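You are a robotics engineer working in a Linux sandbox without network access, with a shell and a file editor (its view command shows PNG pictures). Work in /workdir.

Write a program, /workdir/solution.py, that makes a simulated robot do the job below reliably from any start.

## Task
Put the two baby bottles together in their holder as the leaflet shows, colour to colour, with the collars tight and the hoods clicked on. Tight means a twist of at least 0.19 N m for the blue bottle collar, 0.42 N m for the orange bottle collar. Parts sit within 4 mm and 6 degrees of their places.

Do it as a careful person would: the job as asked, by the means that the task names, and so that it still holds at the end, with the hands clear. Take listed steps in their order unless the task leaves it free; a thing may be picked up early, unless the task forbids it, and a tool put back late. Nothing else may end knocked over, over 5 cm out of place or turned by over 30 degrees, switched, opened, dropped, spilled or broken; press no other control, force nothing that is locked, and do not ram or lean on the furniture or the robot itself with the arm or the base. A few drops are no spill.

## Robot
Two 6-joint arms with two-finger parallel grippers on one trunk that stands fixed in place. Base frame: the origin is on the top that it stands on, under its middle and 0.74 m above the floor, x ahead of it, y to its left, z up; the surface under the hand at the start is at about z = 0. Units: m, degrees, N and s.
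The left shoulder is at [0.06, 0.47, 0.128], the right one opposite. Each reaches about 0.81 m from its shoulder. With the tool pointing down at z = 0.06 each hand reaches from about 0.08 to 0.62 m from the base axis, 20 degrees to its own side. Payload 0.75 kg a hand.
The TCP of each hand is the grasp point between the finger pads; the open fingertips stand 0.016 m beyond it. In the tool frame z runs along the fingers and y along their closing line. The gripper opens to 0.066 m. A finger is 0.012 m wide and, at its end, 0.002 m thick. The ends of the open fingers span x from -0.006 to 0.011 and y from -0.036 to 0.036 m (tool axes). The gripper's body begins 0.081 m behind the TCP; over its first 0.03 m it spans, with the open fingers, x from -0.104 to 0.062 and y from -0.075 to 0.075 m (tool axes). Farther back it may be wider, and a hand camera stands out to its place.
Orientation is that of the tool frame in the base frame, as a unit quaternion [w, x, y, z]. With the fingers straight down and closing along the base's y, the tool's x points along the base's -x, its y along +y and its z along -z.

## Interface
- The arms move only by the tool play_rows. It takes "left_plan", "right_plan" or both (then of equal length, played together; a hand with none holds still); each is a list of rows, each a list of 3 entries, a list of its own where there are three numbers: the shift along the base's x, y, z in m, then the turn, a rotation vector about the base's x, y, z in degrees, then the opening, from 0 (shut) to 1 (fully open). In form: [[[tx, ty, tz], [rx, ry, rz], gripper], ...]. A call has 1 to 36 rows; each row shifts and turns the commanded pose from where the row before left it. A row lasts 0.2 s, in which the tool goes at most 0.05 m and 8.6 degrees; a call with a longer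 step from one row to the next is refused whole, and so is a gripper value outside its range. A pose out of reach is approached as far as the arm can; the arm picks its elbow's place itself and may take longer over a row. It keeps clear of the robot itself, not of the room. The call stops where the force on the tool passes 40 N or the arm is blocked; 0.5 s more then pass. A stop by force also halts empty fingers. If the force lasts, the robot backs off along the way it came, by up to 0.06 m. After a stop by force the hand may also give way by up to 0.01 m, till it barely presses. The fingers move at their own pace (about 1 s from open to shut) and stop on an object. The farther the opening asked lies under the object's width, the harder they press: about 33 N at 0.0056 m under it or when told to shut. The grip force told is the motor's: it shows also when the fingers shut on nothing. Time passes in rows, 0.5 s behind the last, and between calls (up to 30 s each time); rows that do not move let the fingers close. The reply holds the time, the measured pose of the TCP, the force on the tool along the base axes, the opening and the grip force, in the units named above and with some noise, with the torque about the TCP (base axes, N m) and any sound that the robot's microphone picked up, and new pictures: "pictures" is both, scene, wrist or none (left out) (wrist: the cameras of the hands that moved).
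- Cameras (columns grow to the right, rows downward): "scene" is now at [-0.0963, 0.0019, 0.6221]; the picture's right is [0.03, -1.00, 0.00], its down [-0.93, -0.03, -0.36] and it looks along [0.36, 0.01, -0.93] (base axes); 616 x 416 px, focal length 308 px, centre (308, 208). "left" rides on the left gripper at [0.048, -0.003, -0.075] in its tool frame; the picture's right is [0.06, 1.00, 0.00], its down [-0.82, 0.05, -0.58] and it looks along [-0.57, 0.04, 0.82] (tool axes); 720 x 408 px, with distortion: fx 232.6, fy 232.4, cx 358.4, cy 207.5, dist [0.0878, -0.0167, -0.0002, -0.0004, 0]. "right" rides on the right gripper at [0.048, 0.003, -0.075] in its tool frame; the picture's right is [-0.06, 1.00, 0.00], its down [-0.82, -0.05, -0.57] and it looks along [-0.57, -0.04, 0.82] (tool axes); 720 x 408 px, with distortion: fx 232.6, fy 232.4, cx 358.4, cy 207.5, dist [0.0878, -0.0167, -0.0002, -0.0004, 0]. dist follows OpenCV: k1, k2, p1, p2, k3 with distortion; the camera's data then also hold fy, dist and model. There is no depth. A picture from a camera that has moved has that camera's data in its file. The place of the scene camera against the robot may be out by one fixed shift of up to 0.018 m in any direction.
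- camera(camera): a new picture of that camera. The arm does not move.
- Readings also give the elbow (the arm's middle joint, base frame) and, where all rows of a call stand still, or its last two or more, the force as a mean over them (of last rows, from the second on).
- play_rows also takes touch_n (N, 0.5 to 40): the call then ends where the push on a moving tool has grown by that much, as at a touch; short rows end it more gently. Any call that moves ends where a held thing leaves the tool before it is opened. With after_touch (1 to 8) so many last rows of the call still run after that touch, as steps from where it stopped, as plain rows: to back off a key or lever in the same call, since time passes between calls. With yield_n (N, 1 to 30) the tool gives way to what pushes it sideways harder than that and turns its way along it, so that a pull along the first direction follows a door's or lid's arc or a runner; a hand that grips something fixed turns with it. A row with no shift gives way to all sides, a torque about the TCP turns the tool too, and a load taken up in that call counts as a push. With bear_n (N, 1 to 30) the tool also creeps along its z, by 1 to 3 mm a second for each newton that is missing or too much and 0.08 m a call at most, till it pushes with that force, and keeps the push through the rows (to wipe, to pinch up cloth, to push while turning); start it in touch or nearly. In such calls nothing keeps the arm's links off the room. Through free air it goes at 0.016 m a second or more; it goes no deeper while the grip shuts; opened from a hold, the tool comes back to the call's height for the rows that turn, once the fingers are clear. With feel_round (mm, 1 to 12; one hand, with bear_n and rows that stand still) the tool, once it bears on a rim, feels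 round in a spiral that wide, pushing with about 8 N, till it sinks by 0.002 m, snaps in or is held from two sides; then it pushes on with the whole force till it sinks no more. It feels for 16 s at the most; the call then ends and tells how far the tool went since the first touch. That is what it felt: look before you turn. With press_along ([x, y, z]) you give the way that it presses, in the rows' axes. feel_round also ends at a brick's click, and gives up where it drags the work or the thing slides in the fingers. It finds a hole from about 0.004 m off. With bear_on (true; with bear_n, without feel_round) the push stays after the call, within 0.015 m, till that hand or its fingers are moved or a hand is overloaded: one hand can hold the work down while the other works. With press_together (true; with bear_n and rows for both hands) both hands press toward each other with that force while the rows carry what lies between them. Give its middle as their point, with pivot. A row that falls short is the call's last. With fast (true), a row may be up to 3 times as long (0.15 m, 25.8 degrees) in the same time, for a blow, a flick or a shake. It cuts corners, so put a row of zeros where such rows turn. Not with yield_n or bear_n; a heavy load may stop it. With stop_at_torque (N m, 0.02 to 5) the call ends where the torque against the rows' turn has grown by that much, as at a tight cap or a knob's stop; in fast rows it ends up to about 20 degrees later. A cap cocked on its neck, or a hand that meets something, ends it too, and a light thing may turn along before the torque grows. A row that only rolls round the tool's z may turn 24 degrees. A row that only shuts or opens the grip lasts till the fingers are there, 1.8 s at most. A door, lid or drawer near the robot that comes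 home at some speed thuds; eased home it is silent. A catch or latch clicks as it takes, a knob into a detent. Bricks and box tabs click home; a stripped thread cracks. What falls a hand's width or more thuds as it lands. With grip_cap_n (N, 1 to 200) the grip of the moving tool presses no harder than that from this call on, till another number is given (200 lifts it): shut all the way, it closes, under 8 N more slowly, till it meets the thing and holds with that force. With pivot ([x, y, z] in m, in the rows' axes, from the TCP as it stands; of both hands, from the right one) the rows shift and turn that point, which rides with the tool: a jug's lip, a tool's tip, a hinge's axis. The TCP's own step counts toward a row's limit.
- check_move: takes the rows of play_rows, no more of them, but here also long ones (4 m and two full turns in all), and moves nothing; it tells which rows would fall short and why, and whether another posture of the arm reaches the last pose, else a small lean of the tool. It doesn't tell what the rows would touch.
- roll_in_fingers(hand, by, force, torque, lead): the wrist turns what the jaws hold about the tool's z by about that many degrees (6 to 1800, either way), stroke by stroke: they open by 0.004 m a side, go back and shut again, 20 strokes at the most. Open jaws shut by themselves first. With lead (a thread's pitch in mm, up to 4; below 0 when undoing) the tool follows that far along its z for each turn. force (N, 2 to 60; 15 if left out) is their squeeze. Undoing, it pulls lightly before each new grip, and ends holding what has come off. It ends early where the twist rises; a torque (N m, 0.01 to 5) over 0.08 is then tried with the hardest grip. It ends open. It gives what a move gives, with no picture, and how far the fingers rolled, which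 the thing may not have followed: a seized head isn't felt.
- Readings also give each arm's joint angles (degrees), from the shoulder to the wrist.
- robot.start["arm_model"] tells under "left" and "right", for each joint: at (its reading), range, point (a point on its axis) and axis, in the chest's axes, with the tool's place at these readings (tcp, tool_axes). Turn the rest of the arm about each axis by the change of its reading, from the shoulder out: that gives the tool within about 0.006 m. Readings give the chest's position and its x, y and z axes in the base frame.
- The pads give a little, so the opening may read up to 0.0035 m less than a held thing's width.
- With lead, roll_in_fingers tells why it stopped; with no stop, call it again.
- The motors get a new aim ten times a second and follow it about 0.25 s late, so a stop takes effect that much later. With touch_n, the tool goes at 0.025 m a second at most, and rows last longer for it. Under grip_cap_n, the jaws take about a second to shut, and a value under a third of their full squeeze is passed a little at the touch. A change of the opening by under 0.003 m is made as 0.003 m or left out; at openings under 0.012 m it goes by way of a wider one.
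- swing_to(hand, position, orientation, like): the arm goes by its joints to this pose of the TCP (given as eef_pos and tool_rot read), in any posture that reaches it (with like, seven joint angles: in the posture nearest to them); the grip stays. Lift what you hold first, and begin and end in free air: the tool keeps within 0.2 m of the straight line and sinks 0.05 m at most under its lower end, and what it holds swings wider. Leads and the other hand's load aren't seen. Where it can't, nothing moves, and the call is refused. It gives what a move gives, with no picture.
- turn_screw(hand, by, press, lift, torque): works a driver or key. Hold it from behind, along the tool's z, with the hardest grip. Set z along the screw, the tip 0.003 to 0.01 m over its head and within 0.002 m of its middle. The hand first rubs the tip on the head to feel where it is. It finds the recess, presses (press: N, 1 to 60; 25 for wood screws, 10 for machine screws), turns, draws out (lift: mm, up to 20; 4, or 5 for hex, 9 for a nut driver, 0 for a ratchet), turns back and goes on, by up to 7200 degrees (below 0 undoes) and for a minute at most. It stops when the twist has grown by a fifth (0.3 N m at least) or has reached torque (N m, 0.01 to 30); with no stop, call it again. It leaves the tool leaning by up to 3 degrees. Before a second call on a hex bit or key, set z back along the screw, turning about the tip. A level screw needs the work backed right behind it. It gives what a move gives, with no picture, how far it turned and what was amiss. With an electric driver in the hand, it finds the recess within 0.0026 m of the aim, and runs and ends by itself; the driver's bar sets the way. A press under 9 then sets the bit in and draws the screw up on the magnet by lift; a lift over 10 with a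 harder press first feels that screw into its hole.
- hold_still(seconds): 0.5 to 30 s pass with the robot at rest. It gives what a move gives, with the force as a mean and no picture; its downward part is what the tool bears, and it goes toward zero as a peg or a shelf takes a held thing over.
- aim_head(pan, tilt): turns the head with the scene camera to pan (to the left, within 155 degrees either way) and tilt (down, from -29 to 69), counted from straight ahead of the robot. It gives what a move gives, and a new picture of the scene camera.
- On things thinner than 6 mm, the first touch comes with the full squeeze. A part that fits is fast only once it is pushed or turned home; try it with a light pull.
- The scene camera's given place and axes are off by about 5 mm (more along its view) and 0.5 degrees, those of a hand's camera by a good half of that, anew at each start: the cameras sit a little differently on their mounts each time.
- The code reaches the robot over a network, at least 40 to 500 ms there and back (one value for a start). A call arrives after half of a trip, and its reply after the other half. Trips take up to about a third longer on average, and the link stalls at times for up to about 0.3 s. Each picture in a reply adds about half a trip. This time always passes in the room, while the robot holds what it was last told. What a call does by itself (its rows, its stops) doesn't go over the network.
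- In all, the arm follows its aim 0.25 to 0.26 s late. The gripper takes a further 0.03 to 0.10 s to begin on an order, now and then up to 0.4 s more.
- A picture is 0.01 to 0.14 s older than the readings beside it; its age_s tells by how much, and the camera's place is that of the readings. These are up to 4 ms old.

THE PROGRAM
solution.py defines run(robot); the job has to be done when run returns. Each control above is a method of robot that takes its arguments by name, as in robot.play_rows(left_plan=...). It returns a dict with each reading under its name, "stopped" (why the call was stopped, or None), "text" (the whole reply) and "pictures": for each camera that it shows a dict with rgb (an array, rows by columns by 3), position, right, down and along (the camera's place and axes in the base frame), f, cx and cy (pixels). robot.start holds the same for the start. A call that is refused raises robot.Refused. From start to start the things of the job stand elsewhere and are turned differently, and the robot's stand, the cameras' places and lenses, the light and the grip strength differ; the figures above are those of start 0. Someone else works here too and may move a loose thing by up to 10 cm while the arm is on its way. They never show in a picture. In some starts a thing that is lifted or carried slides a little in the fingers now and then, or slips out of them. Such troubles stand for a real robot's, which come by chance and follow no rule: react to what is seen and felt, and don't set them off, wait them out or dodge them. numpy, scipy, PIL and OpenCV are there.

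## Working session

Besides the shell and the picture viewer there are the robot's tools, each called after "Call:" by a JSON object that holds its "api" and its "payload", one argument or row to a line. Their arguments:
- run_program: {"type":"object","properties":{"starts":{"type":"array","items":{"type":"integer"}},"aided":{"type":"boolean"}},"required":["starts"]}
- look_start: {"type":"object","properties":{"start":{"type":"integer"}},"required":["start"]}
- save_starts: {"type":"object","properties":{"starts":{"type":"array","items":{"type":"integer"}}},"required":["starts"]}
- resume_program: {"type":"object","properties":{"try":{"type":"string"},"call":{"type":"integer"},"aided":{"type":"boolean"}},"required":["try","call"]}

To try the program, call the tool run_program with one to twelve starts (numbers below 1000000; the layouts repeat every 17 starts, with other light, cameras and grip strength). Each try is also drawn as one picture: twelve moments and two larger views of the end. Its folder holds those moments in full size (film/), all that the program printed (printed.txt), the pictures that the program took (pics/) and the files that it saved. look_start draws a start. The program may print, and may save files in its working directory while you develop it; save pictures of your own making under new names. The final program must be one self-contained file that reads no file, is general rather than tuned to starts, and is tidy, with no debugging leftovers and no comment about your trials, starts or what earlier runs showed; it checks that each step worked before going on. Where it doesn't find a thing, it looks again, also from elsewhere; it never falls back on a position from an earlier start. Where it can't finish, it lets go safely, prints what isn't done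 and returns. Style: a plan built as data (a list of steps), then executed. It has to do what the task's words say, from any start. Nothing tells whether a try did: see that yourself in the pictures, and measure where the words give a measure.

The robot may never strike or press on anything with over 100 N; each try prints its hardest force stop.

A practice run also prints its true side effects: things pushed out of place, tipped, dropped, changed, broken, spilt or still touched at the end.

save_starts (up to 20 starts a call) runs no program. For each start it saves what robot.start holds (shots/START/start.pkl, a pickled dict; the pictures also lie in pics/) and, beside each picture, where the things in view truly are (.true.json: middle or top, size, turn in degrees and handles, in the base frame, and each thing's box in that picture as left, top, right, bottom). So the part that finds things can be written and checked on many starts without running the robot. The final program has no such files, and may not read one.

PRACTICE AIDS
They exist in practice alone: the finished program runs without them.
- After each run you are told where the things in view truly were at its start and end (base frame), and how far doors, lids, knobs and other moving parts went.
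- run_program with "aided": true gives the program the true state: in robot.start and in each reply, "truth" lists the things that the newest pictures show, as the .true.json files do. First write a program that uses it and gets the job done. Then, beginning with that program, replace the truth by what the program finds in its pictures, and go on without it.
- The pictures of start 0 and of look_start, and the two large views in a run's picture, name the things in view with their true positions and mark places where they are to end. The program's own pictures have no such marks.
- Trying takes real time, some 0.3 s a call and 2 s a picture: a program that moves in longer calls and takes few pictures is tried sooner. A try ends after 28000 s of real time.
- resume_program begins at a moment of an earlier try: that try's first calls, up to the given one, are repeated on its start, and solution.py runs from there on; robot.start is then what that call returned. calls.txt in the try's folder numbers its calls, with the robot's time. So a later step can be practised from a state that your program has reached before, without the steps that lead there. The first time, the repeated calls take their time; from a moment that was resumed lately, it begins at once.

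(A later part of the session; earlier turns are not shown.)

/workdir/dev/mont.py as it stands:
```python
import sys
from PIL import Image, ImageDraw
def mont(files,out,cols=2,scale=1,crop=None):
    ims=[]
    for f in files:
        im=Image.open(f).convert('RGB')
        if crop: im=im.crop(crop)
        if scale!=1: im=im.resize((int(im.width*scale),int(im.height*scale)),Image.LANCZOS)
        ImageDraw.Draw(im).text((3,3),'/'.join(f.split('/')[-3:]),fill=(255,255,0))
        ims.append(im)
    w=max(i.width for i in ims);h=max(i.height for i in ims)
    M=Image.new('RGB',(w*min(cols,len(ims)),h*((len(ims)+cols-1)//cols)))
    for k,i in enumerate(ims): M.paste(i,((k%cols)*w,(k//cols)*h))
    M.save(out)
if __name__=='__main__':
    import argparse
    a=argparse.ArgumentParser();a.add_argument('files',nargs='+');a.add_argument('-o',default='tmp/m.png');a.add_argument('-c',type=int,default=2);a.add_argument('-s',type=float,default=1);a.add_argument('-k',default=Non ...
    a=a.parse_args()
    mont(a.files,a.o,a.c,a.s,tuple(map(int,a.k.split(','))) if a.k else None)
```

View /workdir/tmp/m.png

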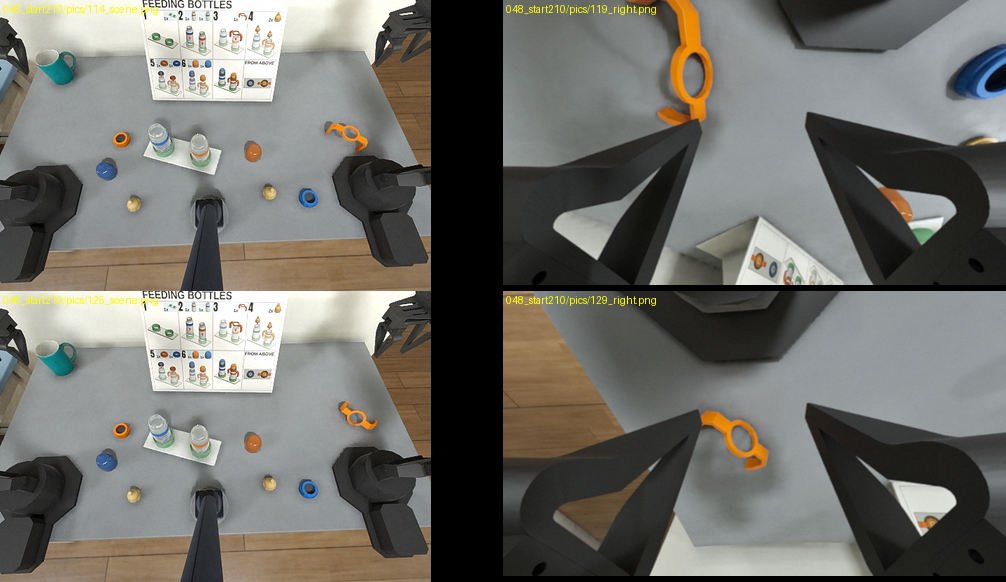

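Call:
{"api": "run_program", "payload": {
  "starts": [212,213,214,215,216,217,218,219,220,221,222,230],
  "aided": false
}}

```text
start 212: the program ran to its end; ended at 1367 s after 627 calls; force stops 0; side effects: none; picture: runs/049_start212/film.png
truly, at the start (base frame, m): bottle holder middle [0.244, 0.06, 0.015], turned -91.0 degrees; blue baby bottle middle [0.018, 0.302, 0.058], turned -157.0 degrees; bottle teat middle [0.167, 0.327, 0.021], turned -69.0 degrees; orange baby bottle middle [0.033, -0.164, 0.058], turned -59.0 degrees; bottle teat middle [0.124, -0.018, 0.021], turned 62.0 degrees; orange handle ring middle [0.348, -0.267, 0.025], turned -139.0 degrees; blue bottle collar middle [0.033, -0.273, 0.009], turned -34.0 degrees; blue bottle hood middle [0.037, 0.199, 0.022], turned -162.0 degrees; orange bottle collar middle [0.271, 0.392, 0.009], turned 169.0 degrees; orange bottle hood middle [0.131, -0.299, 0.022], turned 171.0 degrees; leaflet middle [0.454, 0.094, 0.133], turned -84.0 degrees; mug middle [0.53, 0.62, 0.048], turned -50.0 degrees
truly, at the end (base frame, m): bottle holder middle [0.245, 0.061, 0.015], turned -91.0 degrees; blue baby bottle middle [0.246, 0.12, 0.064], turned 175.0 degrees; orange baby bottle middle [0.244, 0.001, 0.064], turned -75.0 degrees; orange handle ring middle [0.244, 0.002, 0.085], turned -91.0 degrees; blue bottle collar middle [0.246, 0.12, 0.119], turned 1.0 degrees; blue bottle hood middle [0.246, 0.12, 0.143], turned -136.0 degrees; orange bottle collar middle [0.244, 0.001, 0.118], turned 103.0 degrees; orange bottle hood middle [0.244, 0.001, 0.143], turned -175.0 degrees; mug middle [0.53, 0.62, 0.048], turned -50.0 degrees; leaflet middle [0.454, 0.094, 0.133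], turned -84.0 degrees
Both bottles are put together.

start 213: the program ran to its end; ended at 1571 s after 751 calls; force stops 0; side effects: none; picture: runs/049_start213/film.png
truly, at the start (base frame, m): bottle holder middle [0.286, 0.189, 0.015], turned 75.0 degrees; blue baby bottle middle [0.153, 0.044, 0.058], turned -18.0 degrees; bottle teat middle [0.171, 0.226, 0.021], turned 68.0 degrees; orange baby bottle middle [0.0, -0.104, 0.058], turned -147.0 degrees; bottle teat middle [0.308, -0.166, 0.021], turned 43.0 degrees; orange handle ring middle [0.216, -0.392, 0.025], turned -32.0 degrees; blue bottle collar middle [0.214, -0.119, 0.009], turned 79.0 degrees; blue bottle hood middle [0.13, 0.331, 0.022], turned -143.0 degrees; orange bottle collar middle [0.064, 0.093, 0.009], turned 162.0 degrees; orange bottle hood middle [0.096, -0.266, 0.022], turned 133.0 degrees; leaflet middle [0.486, 0.006, 0.133], turned -86.0 degrees; mug middle [0.53, 0.57, 0.048], turned -50.0 degrees
truly, at the end (base frame, m): bottle holder middle [0.284, 0.192, 0.015], turned 74.0 degrees; blue baby bottle middle [0.3, 0.25, 0.064], turned 123.0 degrees; orange baby bottle middle [0.268, 0.134, 0.064], turned -171.0 degrees; orange handle ring middle [0.269, 0.134, 0.085], turned -108.0 degrees; blue bottle collar middle [0.3, 0.25, 0.119], turned -140.0 degrees; blue bottle hood middle [0.3, 0.25, 0.143], turned -103.0 degrees; orange bottle collar middle [0.268, 0.134, 0.118], turned 176.0 degrees; orange bottle hood middle [0.268, 0.134, 0.143], turned 144.0 degrees; mug middle [0.53, 0.57, 0.048], turned -50.0 degrees
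Both bottles are put together.

start 214: the program ran to its end; ended at 1471 s after 608 calls; force stops 0; side effects: none; picture: runs/049_start214/film.png
truly, at the start (base frame, m): bottle holder middle [0.207, 0.062, 0.015], turned -61.0 degrees; blue baby bottle middle [0.219, 0.228, 0.058], turned 94.0 degrees; bottle teat middle [0.191, 0.414, 0.021], turned -1.0 degrees; orange baby bottle middle [0.145, -0.191, 0.058], turned 81.0 degrees; bottle teat middle [0.061, -0.134, 0.021], turned 95.0 degrees; orange handle ring middle [0.29, -0.245, 0.025], turned 51.0 degrees; blue bottle collar middle [0.116, -0.345, 0.009], turned 56.0 degrees; blue bottle hood middle [0.06, 0.276, 0.022], turned -122.0 degrees; orange bottle collar middle [0.047, 0.093, 0.009], turned 56.0 degrees; orange bottle hood middle [-0.045, -0.226, 0.022], turned 168.0 degrees; leaflet middle [0.441, 0.045, 0.133], turned -90.0 degrees
truly, at the end (base frame, m): bottle holder middle [0.207, 0.064, 0.015], turned -61.0 degrees; blue baby bottle middle [0.178, 0.115, 0.064], turned 6.0 degrees; orange baby bottle middle [0.236, 0.013, 0.064], turned 77.0 degrees; orange handle ring middle [0.236, 0.013, 0.085], turned 120.0 degrees; blue bottle collar middle [0.178, 0.115, 0.119], turned 160.0 degrees; blue bottle hood middle [0.178, 0.115, 0.143], turned -108.0 degrees; orange bottle collar middle [0.236, 0.013, 0.118], turned 49.0 degrees; orange bottle hood middle [0.236, 0.013, 0.143], turned 127.0 degrees; mug middle [0.48, 0.57, 0.048], turned -50.0 degrees; leaflet middle [0.441, 0.045, 0.133], turned -90.0 degrees
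Trying to fit the blue teat: the blue teat has moved
Both bottles are put together.

start 215: the program ran to its end; ended at 1347 s after 610 calls; force stops 0; side effects: none; picture: runs/049_start215/film.png
truly, at the start (base frame, m): bottle holder middle [0.178, 0.141, 0.015], turned -77.0 degrees; blue baby bottle middle [0.019, 0.143, 0.058], turned -141.0 degrees; bottle teat middle [-0.003, 0.281, 0.021], turned 168.0 degrees; orange baby bottle middle [0.311, 0.117, 0.058], turned 106.0 degrees; bottle teat middle [0.097, -0.04, 0.021], turned -61.0 degrees; orange handle ring middle [0.024, -0.151, 0.025], turned -113.0 degrees; blue bottle collar middle [0.233, -0.345, 0.009], turned -120.0 degrees; blue bottle hood middle [0.298, 0.251, 0.022], turned -3.0 degrees; orange bottle collar middle [0.174, 0.33, 0.009], turned 176.0 degrees; orange bottle hood middle [0.277, -0.227, 0.022], turned 119.0 degrees; mug middle [0.53, 0.62, 0.048], turned -50.0 degrees; leaflet middle [0.469, 0.185, 0.133], turned -94.0 degrees
truly, at the end (base frame, m): bottle holder middle [0.179, 0.139, 0.015], turned -78.0 degrees; blue baby bottle middle [0.167, 0.197, 0.064], turned -174.0 degrees; orange baby bottle middle [0.193, 0.08, 0.064], turned 87.0 degrees; orange handle ring middle [0.193, 0.081, 0.085], turned -79.0 degrees; blue bottle collar middle [0.167, 0.197, 0.119], turned -112.0 degrees; blue bottle hood middle [0.167, 0.197, 0.143], turned -20.0 degrees; orange bottle collar middle [0.193, 0.08, 0.118], turned 124.0 degrees; orange bottle hood middle [0.193, 0.08, 0.143], turned 148.0 degrees; leaflet middle [0.469, 0.185, 0.133], turned -94.0 degrees; mug middle [0.53, 0.62, 0.048], turned -50.0 degrees
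Both bottles are put together.

start 216: the program ran to its end; ended at 1442 s after 682 calls; force stops 0; side effects: none; picture: runs/049_start216/film.png
truly, at the start (base frame, m): bottle holder middle [0.243, 0.025, 0.015], turned 110.0 degrees; blue baby bottle middle [0.047, 0.275, 0.058], turned 137.0 degrees; bottle teat middle [0.06, 0.165, 0.021], turned -73.0 degrees; orange baby bottle middle [0.42, -0.332, 0.058], turned -110.0 degrees; bottle teat middle [0.063, -0.201, 0.021], turned 127.0 degrees; orange handle ring middle [0.265, -0.259, 0.025], turned 70.0 degrees; blue bottle collar middle [0.127, -0.296, 0.009], turned -52.0 degrees; blue bottle hood middle [0.114, 0.042, 0.022], turned 159.0 degrees; orange bottle collar middle [0.268, 0.206, 0.009], turned 148.0 degrees; orange bottle hood middle [0.211, -0.392, 0.022], turned -16.0 degrees; leaflet middle [0.492, 0.043, 0.133], turned -96.0 degrees
truly, at the end (base frame, m): bottle holder middle [0.244, 0.025, 0.015], turned 110.0 degrees; blue baby bottle middle [0.224, 0.082, 0.064], turned 85.0 degrees; orange baby bottle middle [0.264, -0.032, 0.064], turned -57.0 degrees; orange handle ring middle [0.264, -0.032, 0.085], turned 110.0 degrees; blue bottle collar middle [0.224, 0.082, 0.119], turned -90.0 degrees; blue bottle hood middle [0.224, 0.082, 0.143], turned -155.0 degrees; orange bottle collar middle [0.264, -0.032, 0.118], turned 94.0 degrees; orange bottle hood middle [0.264, -0.032, 0.143], turned 17.0 degrees; mug middle [0.53, 0.52, 0.048], turned -50.0 degrees
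Trying to fit the orange hood: the orange hood has moved
Both bottles are put together.

start 217: the program ran to its end; ended at 1383 s after 596 calls; force stops 0; side effects: none; picture: runs/049_start217/film.png
truly, at the start (base frame, m): bottle holder middle [0.188, 0.126, 0.015], turned -101.0 degrees; blue baby bottle middle [0.282, 0.323, 0.058], turned 164.0 degrees; bottle teat middle [0.251, 0.477, 0.021], turned -114.0 degrees; orange baby bottle middle [0.267, -0.058, 0.058], turned -155.0 degrees; bottle teat middle [0.306, 0.134, 0.021], turned 98.0 degrees; orange handle ring middle [0.342, -0.216, 0.025], turned 3.0 degrees; blue bottle collar middle [0.164, -0.179, 0.009], turned 27.0 degrees; blue bottle hood middle [0.172, 0.328, 0.022], turned 149.0 degrees; orange bottle collar middle [0.043, 0.133, 0.009], turned 94.0 degrees; orange bottle hood middle [0.156, -0.308, 0.022], turned -149.0 degrees; leaflet middle [0.47, 0.151, 0.133], turned -85.0 degrees; mug middle [0.53, 0.62, 0.048], turned -50.0 degrees
truly, at the end (base frame, m): bottle holder middle [0.188, 0.124, 0.015], turned -101.0 degrees; blue baby bottle middle [0.2, 0.183, 0.064], turned 47.0 degrees; orange baby bottle middle [0.176, 0.065, 0.064], turned -139.0 degrees; orange handle ring middle [0.176, 0.065, 0.085], turned 77.0 degrees; blue bottle collar middle [0.2, 0.183, 0.119], turned -32.0 degrees; blue bottle hood middle [0.2, 0.183, 0.143], turned 141.0 degrees; orange bottle collar middle [0.176, 0.065, 0.118], turned 93.0 degrees; orange bottle hood middle [0.176, 0.065, 0.143], turned -112.0 degrees; leaflet middle [0.47, 0.151, 0.133], turned -85.0 degrees; mug middle [0.53, 0.62, 0.048], turned -50.0 degrees
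Both bottles are put together.

start 218: the program ran to its end; ended at 1259 s after 648 calls; force stops 0; side effects: none; picture: runs/049_start218/film.png
truly, at the start (base frame, m): bottle holder middle [0.172, -0.001, 0.015], turned -99.0 degrees; blue baby bottle middle [0.239, 0.184, 0.058], turned -174.0 degrees; bottle teat middle [0.316, 0.221, 0.021], turned 4.0 degrees; orange baby bottle middle [0.291, -0.165, 0.058], turned 78.0 degrees; bottle teat middle [0.092, -0.331, 0.021], turned -75.0 degrees; orange handle ring middle [0.321, -0.286, 0.025], turned 41.0 degrees; blue bottle collar middle [0.004, -0.229, 0.009], turned 26.0 degrees; blue bottle hood middle [0.226, 0.314, 0.022], turned -100.0 degrees; orange bottle collar middle [0.015, 0.19, 0.009], turned -159.0 degrees; orange bottle hood middle [0.213, -0.302, 0.022], turned -180.0 degrees; leaflet middle [0.487, 0.016, 0.133], turned -84.0 degrees
truly, at the end (base frame, m): bottle holder middle [0.173, 0.0, 0.015], turned -99.0 degrees; blue baby bottle middle [0.182, 0.059, 0.064], turned 140.0 degrees; orange baby bottle middle [0.165, -0.059, 0.064], turned 114.0 degrees; bottle teat middle [0.165, -0.059, 0.137], turned -86.0 degrees; orange handle ring middle [0.165, -0.059, 0.085], turned 81.0 degrees; blue bottle collar middle [0.182, 0.059, 0.119], turned -35.0 degrees; blue bottle hood middle [0.182, 0.059, 0.143], turned -125.0 degrees; orange bottle collar middle [0.165, -0.059, 0.118], turned -154.0 degrees; orange bottle hood middle [0.165, -0.059, 0.143], turned -145.0 degrees; mug middle [0.53, 0.52, 0.048], turned -50.0 degrees
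Both bottles are put together.

start 219: the program ran to its end; ended at 1211 s after 624 calls; force stops 0; side effects: none; picture: runs/049_start219/film.png
truly, at the start (base frame, m): bottle holder middle [0.203, -0.032, 0.015], turned -91.0 degrees; blue baby bottle middle [0.249, 0.151, 0.058], turned -33.0 degrees; bottle teat middle [0.039, 0.138, 0.021], turned -31.0 degrees; orange baby bottle middle [0.321, -0.234, 0.058], turned 3.0 degrees; bottle teat middle [0.225, -0.233, 0.021], turned 25.0 degrees; orange handle ring middle [0.344, -0.375, 0.025], turned 114.0 degrees; blue bottle collar middle [0.083, -0.089, 0.009], turned 25.0 degrees; blue bottle hood middle [0.239, 0.261, 0.022], turned -51.0 degrees; orange bottle collar middle [0.142, 0.258, 0.009], turned -120.0 degrees; orange bottle hood middle [0.179, -0.321, 0.022], turned -100.0 degrees; leaflet middle [0.475, 0.079, 0.133], turned -101.0 degrees; mug middle [0.53, 0.52, 0.048], turned -50.0 degrees
truly, at the end (base frame, m): bottle holder middle [0.204, -0.033, 0.015], turned -91.0 degrees; blue baby bottle middle [0.205, 0.027, 0.064], turned -128.0 degrees; orange baby bottle middle [0.202, -0.094, 0.064], turned 31.0 degrees; bottle teat middle [0.202, -0.094, 0.137], turned 21.0 degrees; orange handle ring middle [0.202, -0.094, 0.085], turned -91.0 degrees; blue bottle collar middle [0.205, 0.027, 0.119], turned -57.0 degrees; blue bottle hood middle [0.205, 0.027, 0.143], turned -85.0 degrees; orange bottle collar middle [0.202, -0.094, 0.118], turned -140.0 degrees; orange bottle hood middle [0.202, -0.094, 0.143], turned -86.0 degrees; mug middle [0.53, 0.52, 0.048], turned -50.0 degrees; leaflet middle [0.475, 0.079, 0.133], turned -101.0 degrees
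Both bottles are put together.

start 220: the program ran to its end; ended at 1359 s after 652 calls; force stops 0; side effects: none; picture: runs/049_start220/film.png
truly, at the start (base frame, m): bottle holder middle [0.25, 0.058, 0.015], turned 58.0 degrees; blue baby bottle middle [0.055, 0.118, 0.058], turned -68.0 degrees; bottle teat middle [0.045, 0.315, 0.021], turned 16.0 degrees; orange baby bottle middle [0.034, -0.224, 0.058], turned 55.0 degrees; bottle teat middle [0.286, -0.257, 0.021], turned -8.0 degrees; orange handle ring middle [0.281, -0.14, 0.025], turned -179.0 degrees; blue bottle collar middle [0.204, -0.297, 0.009], turned -22.0 degrees; blue bottle hood middle [0.144, 0.304, 0.022], turned -176.0 degrees; orange bottle collar middle [0.07, 0.201, 0.009], turned -71.0 degrees; orange bottle hood middle [0.271, -0.384, 0.022], turned -80.0 degrees; leaflet middle [0.47, -0.055, 0.133], turned -92.0 degrees; mug middle [0.53, 0.52, 0.048], turned -50.0 degrees
truly, at the end (base frame, m): bottle holder middle [0.252, 0.057, 0.015], turned 58.0 degrees; blue baby bottle middle [0.283, 0.107, 0.064], turned -98.0 degrees; orange baby bottle middle [0.22, 0.007, 0.064], turned -29.0 degrees; orange handle ring middle [0.221, 0.007, 0.085], turned -122.0 degrees; blue bottle collar middle [0.283, 0.107, 0.119], turned 81.0 degrees; blue bottle hood middle [0.283, 0.107, 0.143], turned -179.0 degrees; orange bottle collar middle [0.22, 0.007, 0.118], turned -142.0 degrees; orange bottle hood middle [0.22, 0.007, 0.143], turned -38.0 degrees; mug middle [0.53, 0.52, 0.048], turned -50.0 degrees; leaflet middle [0.47, -0.055, 0.133], turned -92.0 degrees
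Both bottles are put together.

start 221: the program ran to its end; ended at 1421 s after 657 calls; force stops 0; side effects: none; picture: runs/049_start221/film.png
truly, at the start (base frame, m): bottle holder middle [0.133, -0.049, 0.015], turned -91.0 degrees; blue baby bottle middle [0.117, 0.133, 0.058], turned 179.0 degrees; bottle teat middle [0.097, 0.241, 0.021], turned 99.0 degrees; orange baby bottle middle [0.24, -0.238, 0.058], turned 61.0 degrees; bottle teat middle [0.014, -0.147, 0.021], turned 0.0 degrees; orange handle ring middle [0.157, -0.336, 0.025], turned -180.0 degrees; blue bottle collar middle [0.245, -0.15, 0.009], turned -111.0 degrees; blue bottle hood middle [0.247, 0.182, 0.022], turned 15.0 degrees; orange bottle collar middle [0.151, 0.319, 0.009], turned -113.0 degrees; orange bottle hood middle [-0.003, -0.253, 0.022], turned 128.0 degrees; leaflet middle [0.405, -0.119, 0.133], turned -88.0 degrees; mug middle [0.48, 0.47, 0.048], turned -50.0 degrees
truly, at the end (base frame, m): bottle holder middle [0.135, -0.05, 0.015], turned -91.0 degrees; blue baby bottle middle [0.136, 0.01, 0.064], turned 111.0 degrees; orange baby bottle middle [0.134, -0.11, 0.064], turned 88.0 degrees; bottle teat middle [0.134, -0.11, 0.137], turned -63.0 degrees; orange handle ring middle [0.134, -0.11, 0.085], turned -91.0 degrees; blue bottle collar middle [0.136, 0.01, 0.119], turned -147.0 degrees; blue bottle hood middle [0.136, 0.01, 0.143], turned 41.0 degrees; orange bottle collar middle [0.134, -0.11, 0.118], turned 43.0 degrees; orange bottle hood middle [0.134, -0.11, 0.143], turned 97.0 degrees; mug middle [0.48, 0.47, 0.048], turned -50.0 degrees; leaflet middle [0.405, -0.119, 0.133], turned -88.0 degrees
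Trying to fit the blue hood: the blue hood has moved
Both bottles are put together.

start 222: the program ran to its end; ended at 1391 s after 648 calls; force stops 0; side effects: none; picture: runs/049_start222/film.png
truly, at the start (base frame, m): bottle holder middle [0.188, -0.098, 0.015], turned -89.0 degrees; blue baby bottle middle [0.07, 0.126, 0.058], turned 123.0 degrees; bottle teat middle [0.064, 0.237, 0.021], turned -154.0 degrees; orange baby bottle middle [0.309, -0.204, 0.058], turned -161.0 degrees; bottle teat middle [0.075, -0.242, 0.021], turned -31.0 degrees; orange handle ring middle [0.246, -0.494, 0.025], turned 132.0 degrees; blue bottle collar middle [0.119, -0.329, 0.009], turned -84.0 degrees; blue bottle hood middle [0.208, 0.282, 0.022], turned 79.0 degrees; orange bottle collar middle [0.296, 0.14, 0.009], turned -34.0 degrees; orange bottle hood middle [0.333, -0.29, 0.022], turned -177.0 degrees; mug middle [0.53, 0.42, 0.048], turned -50.0 degrees; leaflet middle [0.487, -0.166, 0.133], turned -92.0 degrees
truly, at the end (base frame, m): bottle holder middle [0.186, -0.097, 0.015], turned -90.0 degrees; blue baby bottle middle [0.185, -0.038, 0.064], turned 63.0 degrees; orange baby bottle middle [0.187, -0.158, 0.064], turned -153.0 degrees; bottle teat middle [0.186, -0.158, 0.137], turned -89.0 degrees; orange handle ring middle [0.187, -0.158, 0.085], turned -91.0 degrees; blue bottle collar middle [0.185, -0.038, 0.119], turned -174.0 degrees; blue bottle hood middle [0.185, -0.038, 0.143], turned 51.0 degrees; orange bottle collar middle [0.187, -0.158, 0.118], turned -68.0 degrees; orange bottle hood middle [0.187, -0.158, 0.143], turned -162.0 degrees; mug middle [0.53, 0.42, 0.048], turned -50.0 degrees; leaflet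 middle [0.487, -0.166, 0.133], turned -92.0 degrees
Both bottles are put together.

start 230: the program ran to its end; ended at 1551 s after 751 calls; force stops 0; side effects: none; picture: runs/049_start230/film.png
truly, at the start (base frame, m): bottle holder middle [0.286, 0.189, 0.015], turned 75.0 degrees; blue baby bottle middle [0.153, 0.044, 0.058], turned -18.0 degrees; bottle teat middle [0.171, 0.226, 0.021], turned 68.0 degrees; orange baby bottle middle [0.0, -0.104, 0.058], turned -147.0 degrees; bottle teat middle [0.308, -0.166, 0.021], turned 43.0 degrees; orange handle ring middle [0.216, -0.392, 0.025], turned -32.0 degrees; blue bottle collar middle [0.214, -0.118, 0.009], turned 79.0 degrees; blue bottle hood middle [0.13, 0.331, 0.022], turned -143.0 degrees; orange bottle collar middle [0.064, 0.093, 0.009], turned 162.0 degrees; orange bottle hood middle [0.096, -0.266, 0.022], turned 133.0 degrees; leaflet middle [0.486, 0.006, 0.133], turned -86.0 degrees
truly, at the end (base frame, m): bottle holder middle [0.28, 0.182, 0.015], turned 73.0 degrees; blue baby bottle middle [0.298, 0.239, 0.064], turned 146.0 degrees; orange baby bottle middle [0.262, 0.123, 0.064], turned 163.0 degrees; orange handle ring middle [0.262, 0.124, 0.085], turned 73.0 degrees; blue bottle collar middle [0.298, 0.239, 0.119], turned -116.0 degrees; blue bottle hood middle [0.298, 0.239, 0.143], turned -96.0 degrees; orange bottle collar middle [0.262, 0.123, 0.118], turned 161.0 degrees; orange bottle hood middle [0.262, 0.123, 0.143], turned 113.0 degrees; mug middle [0.53, 0.57, 0.048], turned -50.0 degrees
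Trying to fit the orange teat: the orange teat is not where it was
Both bottles are put together.
```

```bash
cd /workdir; cmp solution.py tmp/final_048.py && echo "solution.py = tested final"; rm -f tmp/m.png; P=runs/049_start230/pics; ls $P | grep png | sed -n 36,52p | tr '\n' ' '; python3 dev/mont.py $(ls $P/*.png | sed -n 41,49p) -c 3 -s 0.55
```

```text
solution.py = tested final
146_left.png 150_left.png 156_left.png 160_left.png 163_left.png 171_left.png 175_scene.png 179_left.png 182_left.png 189_left.png 192_left.png 194_left.png 200_left.png 203_scene.png 207_right.png 208_right.png 213_scene.png 
```

View /workdir/tmp/m.png

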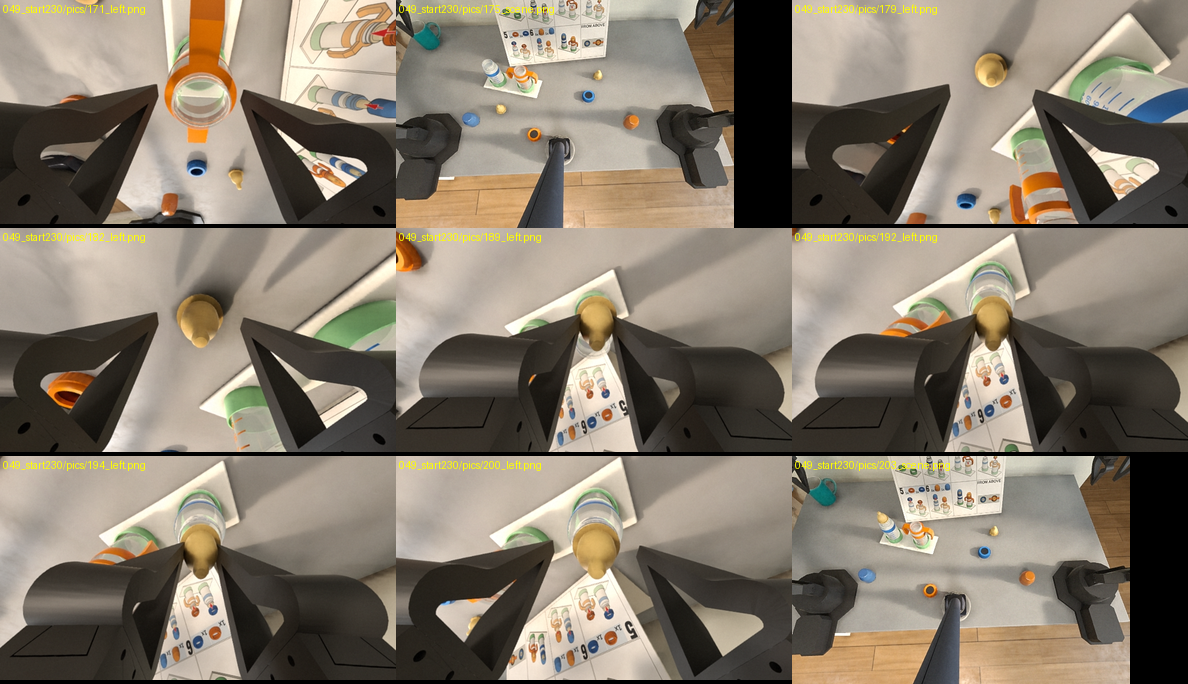

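```bash
cd /workdir && cmp solution.py tmp/final_048.py && echo identical && python3 -m py_compile solution.py && echo compiles && wc -l solution.py && grep -nE "open\(|truth|DEV|pickle|np\.load|imread" solution.py | head
```

```text
identical
compiles
2003 solution.py
818:    def open(self):
1545:        arm.open()
1667:        arm.open()
1840:                helper.open()
1899:            arm.open()
```

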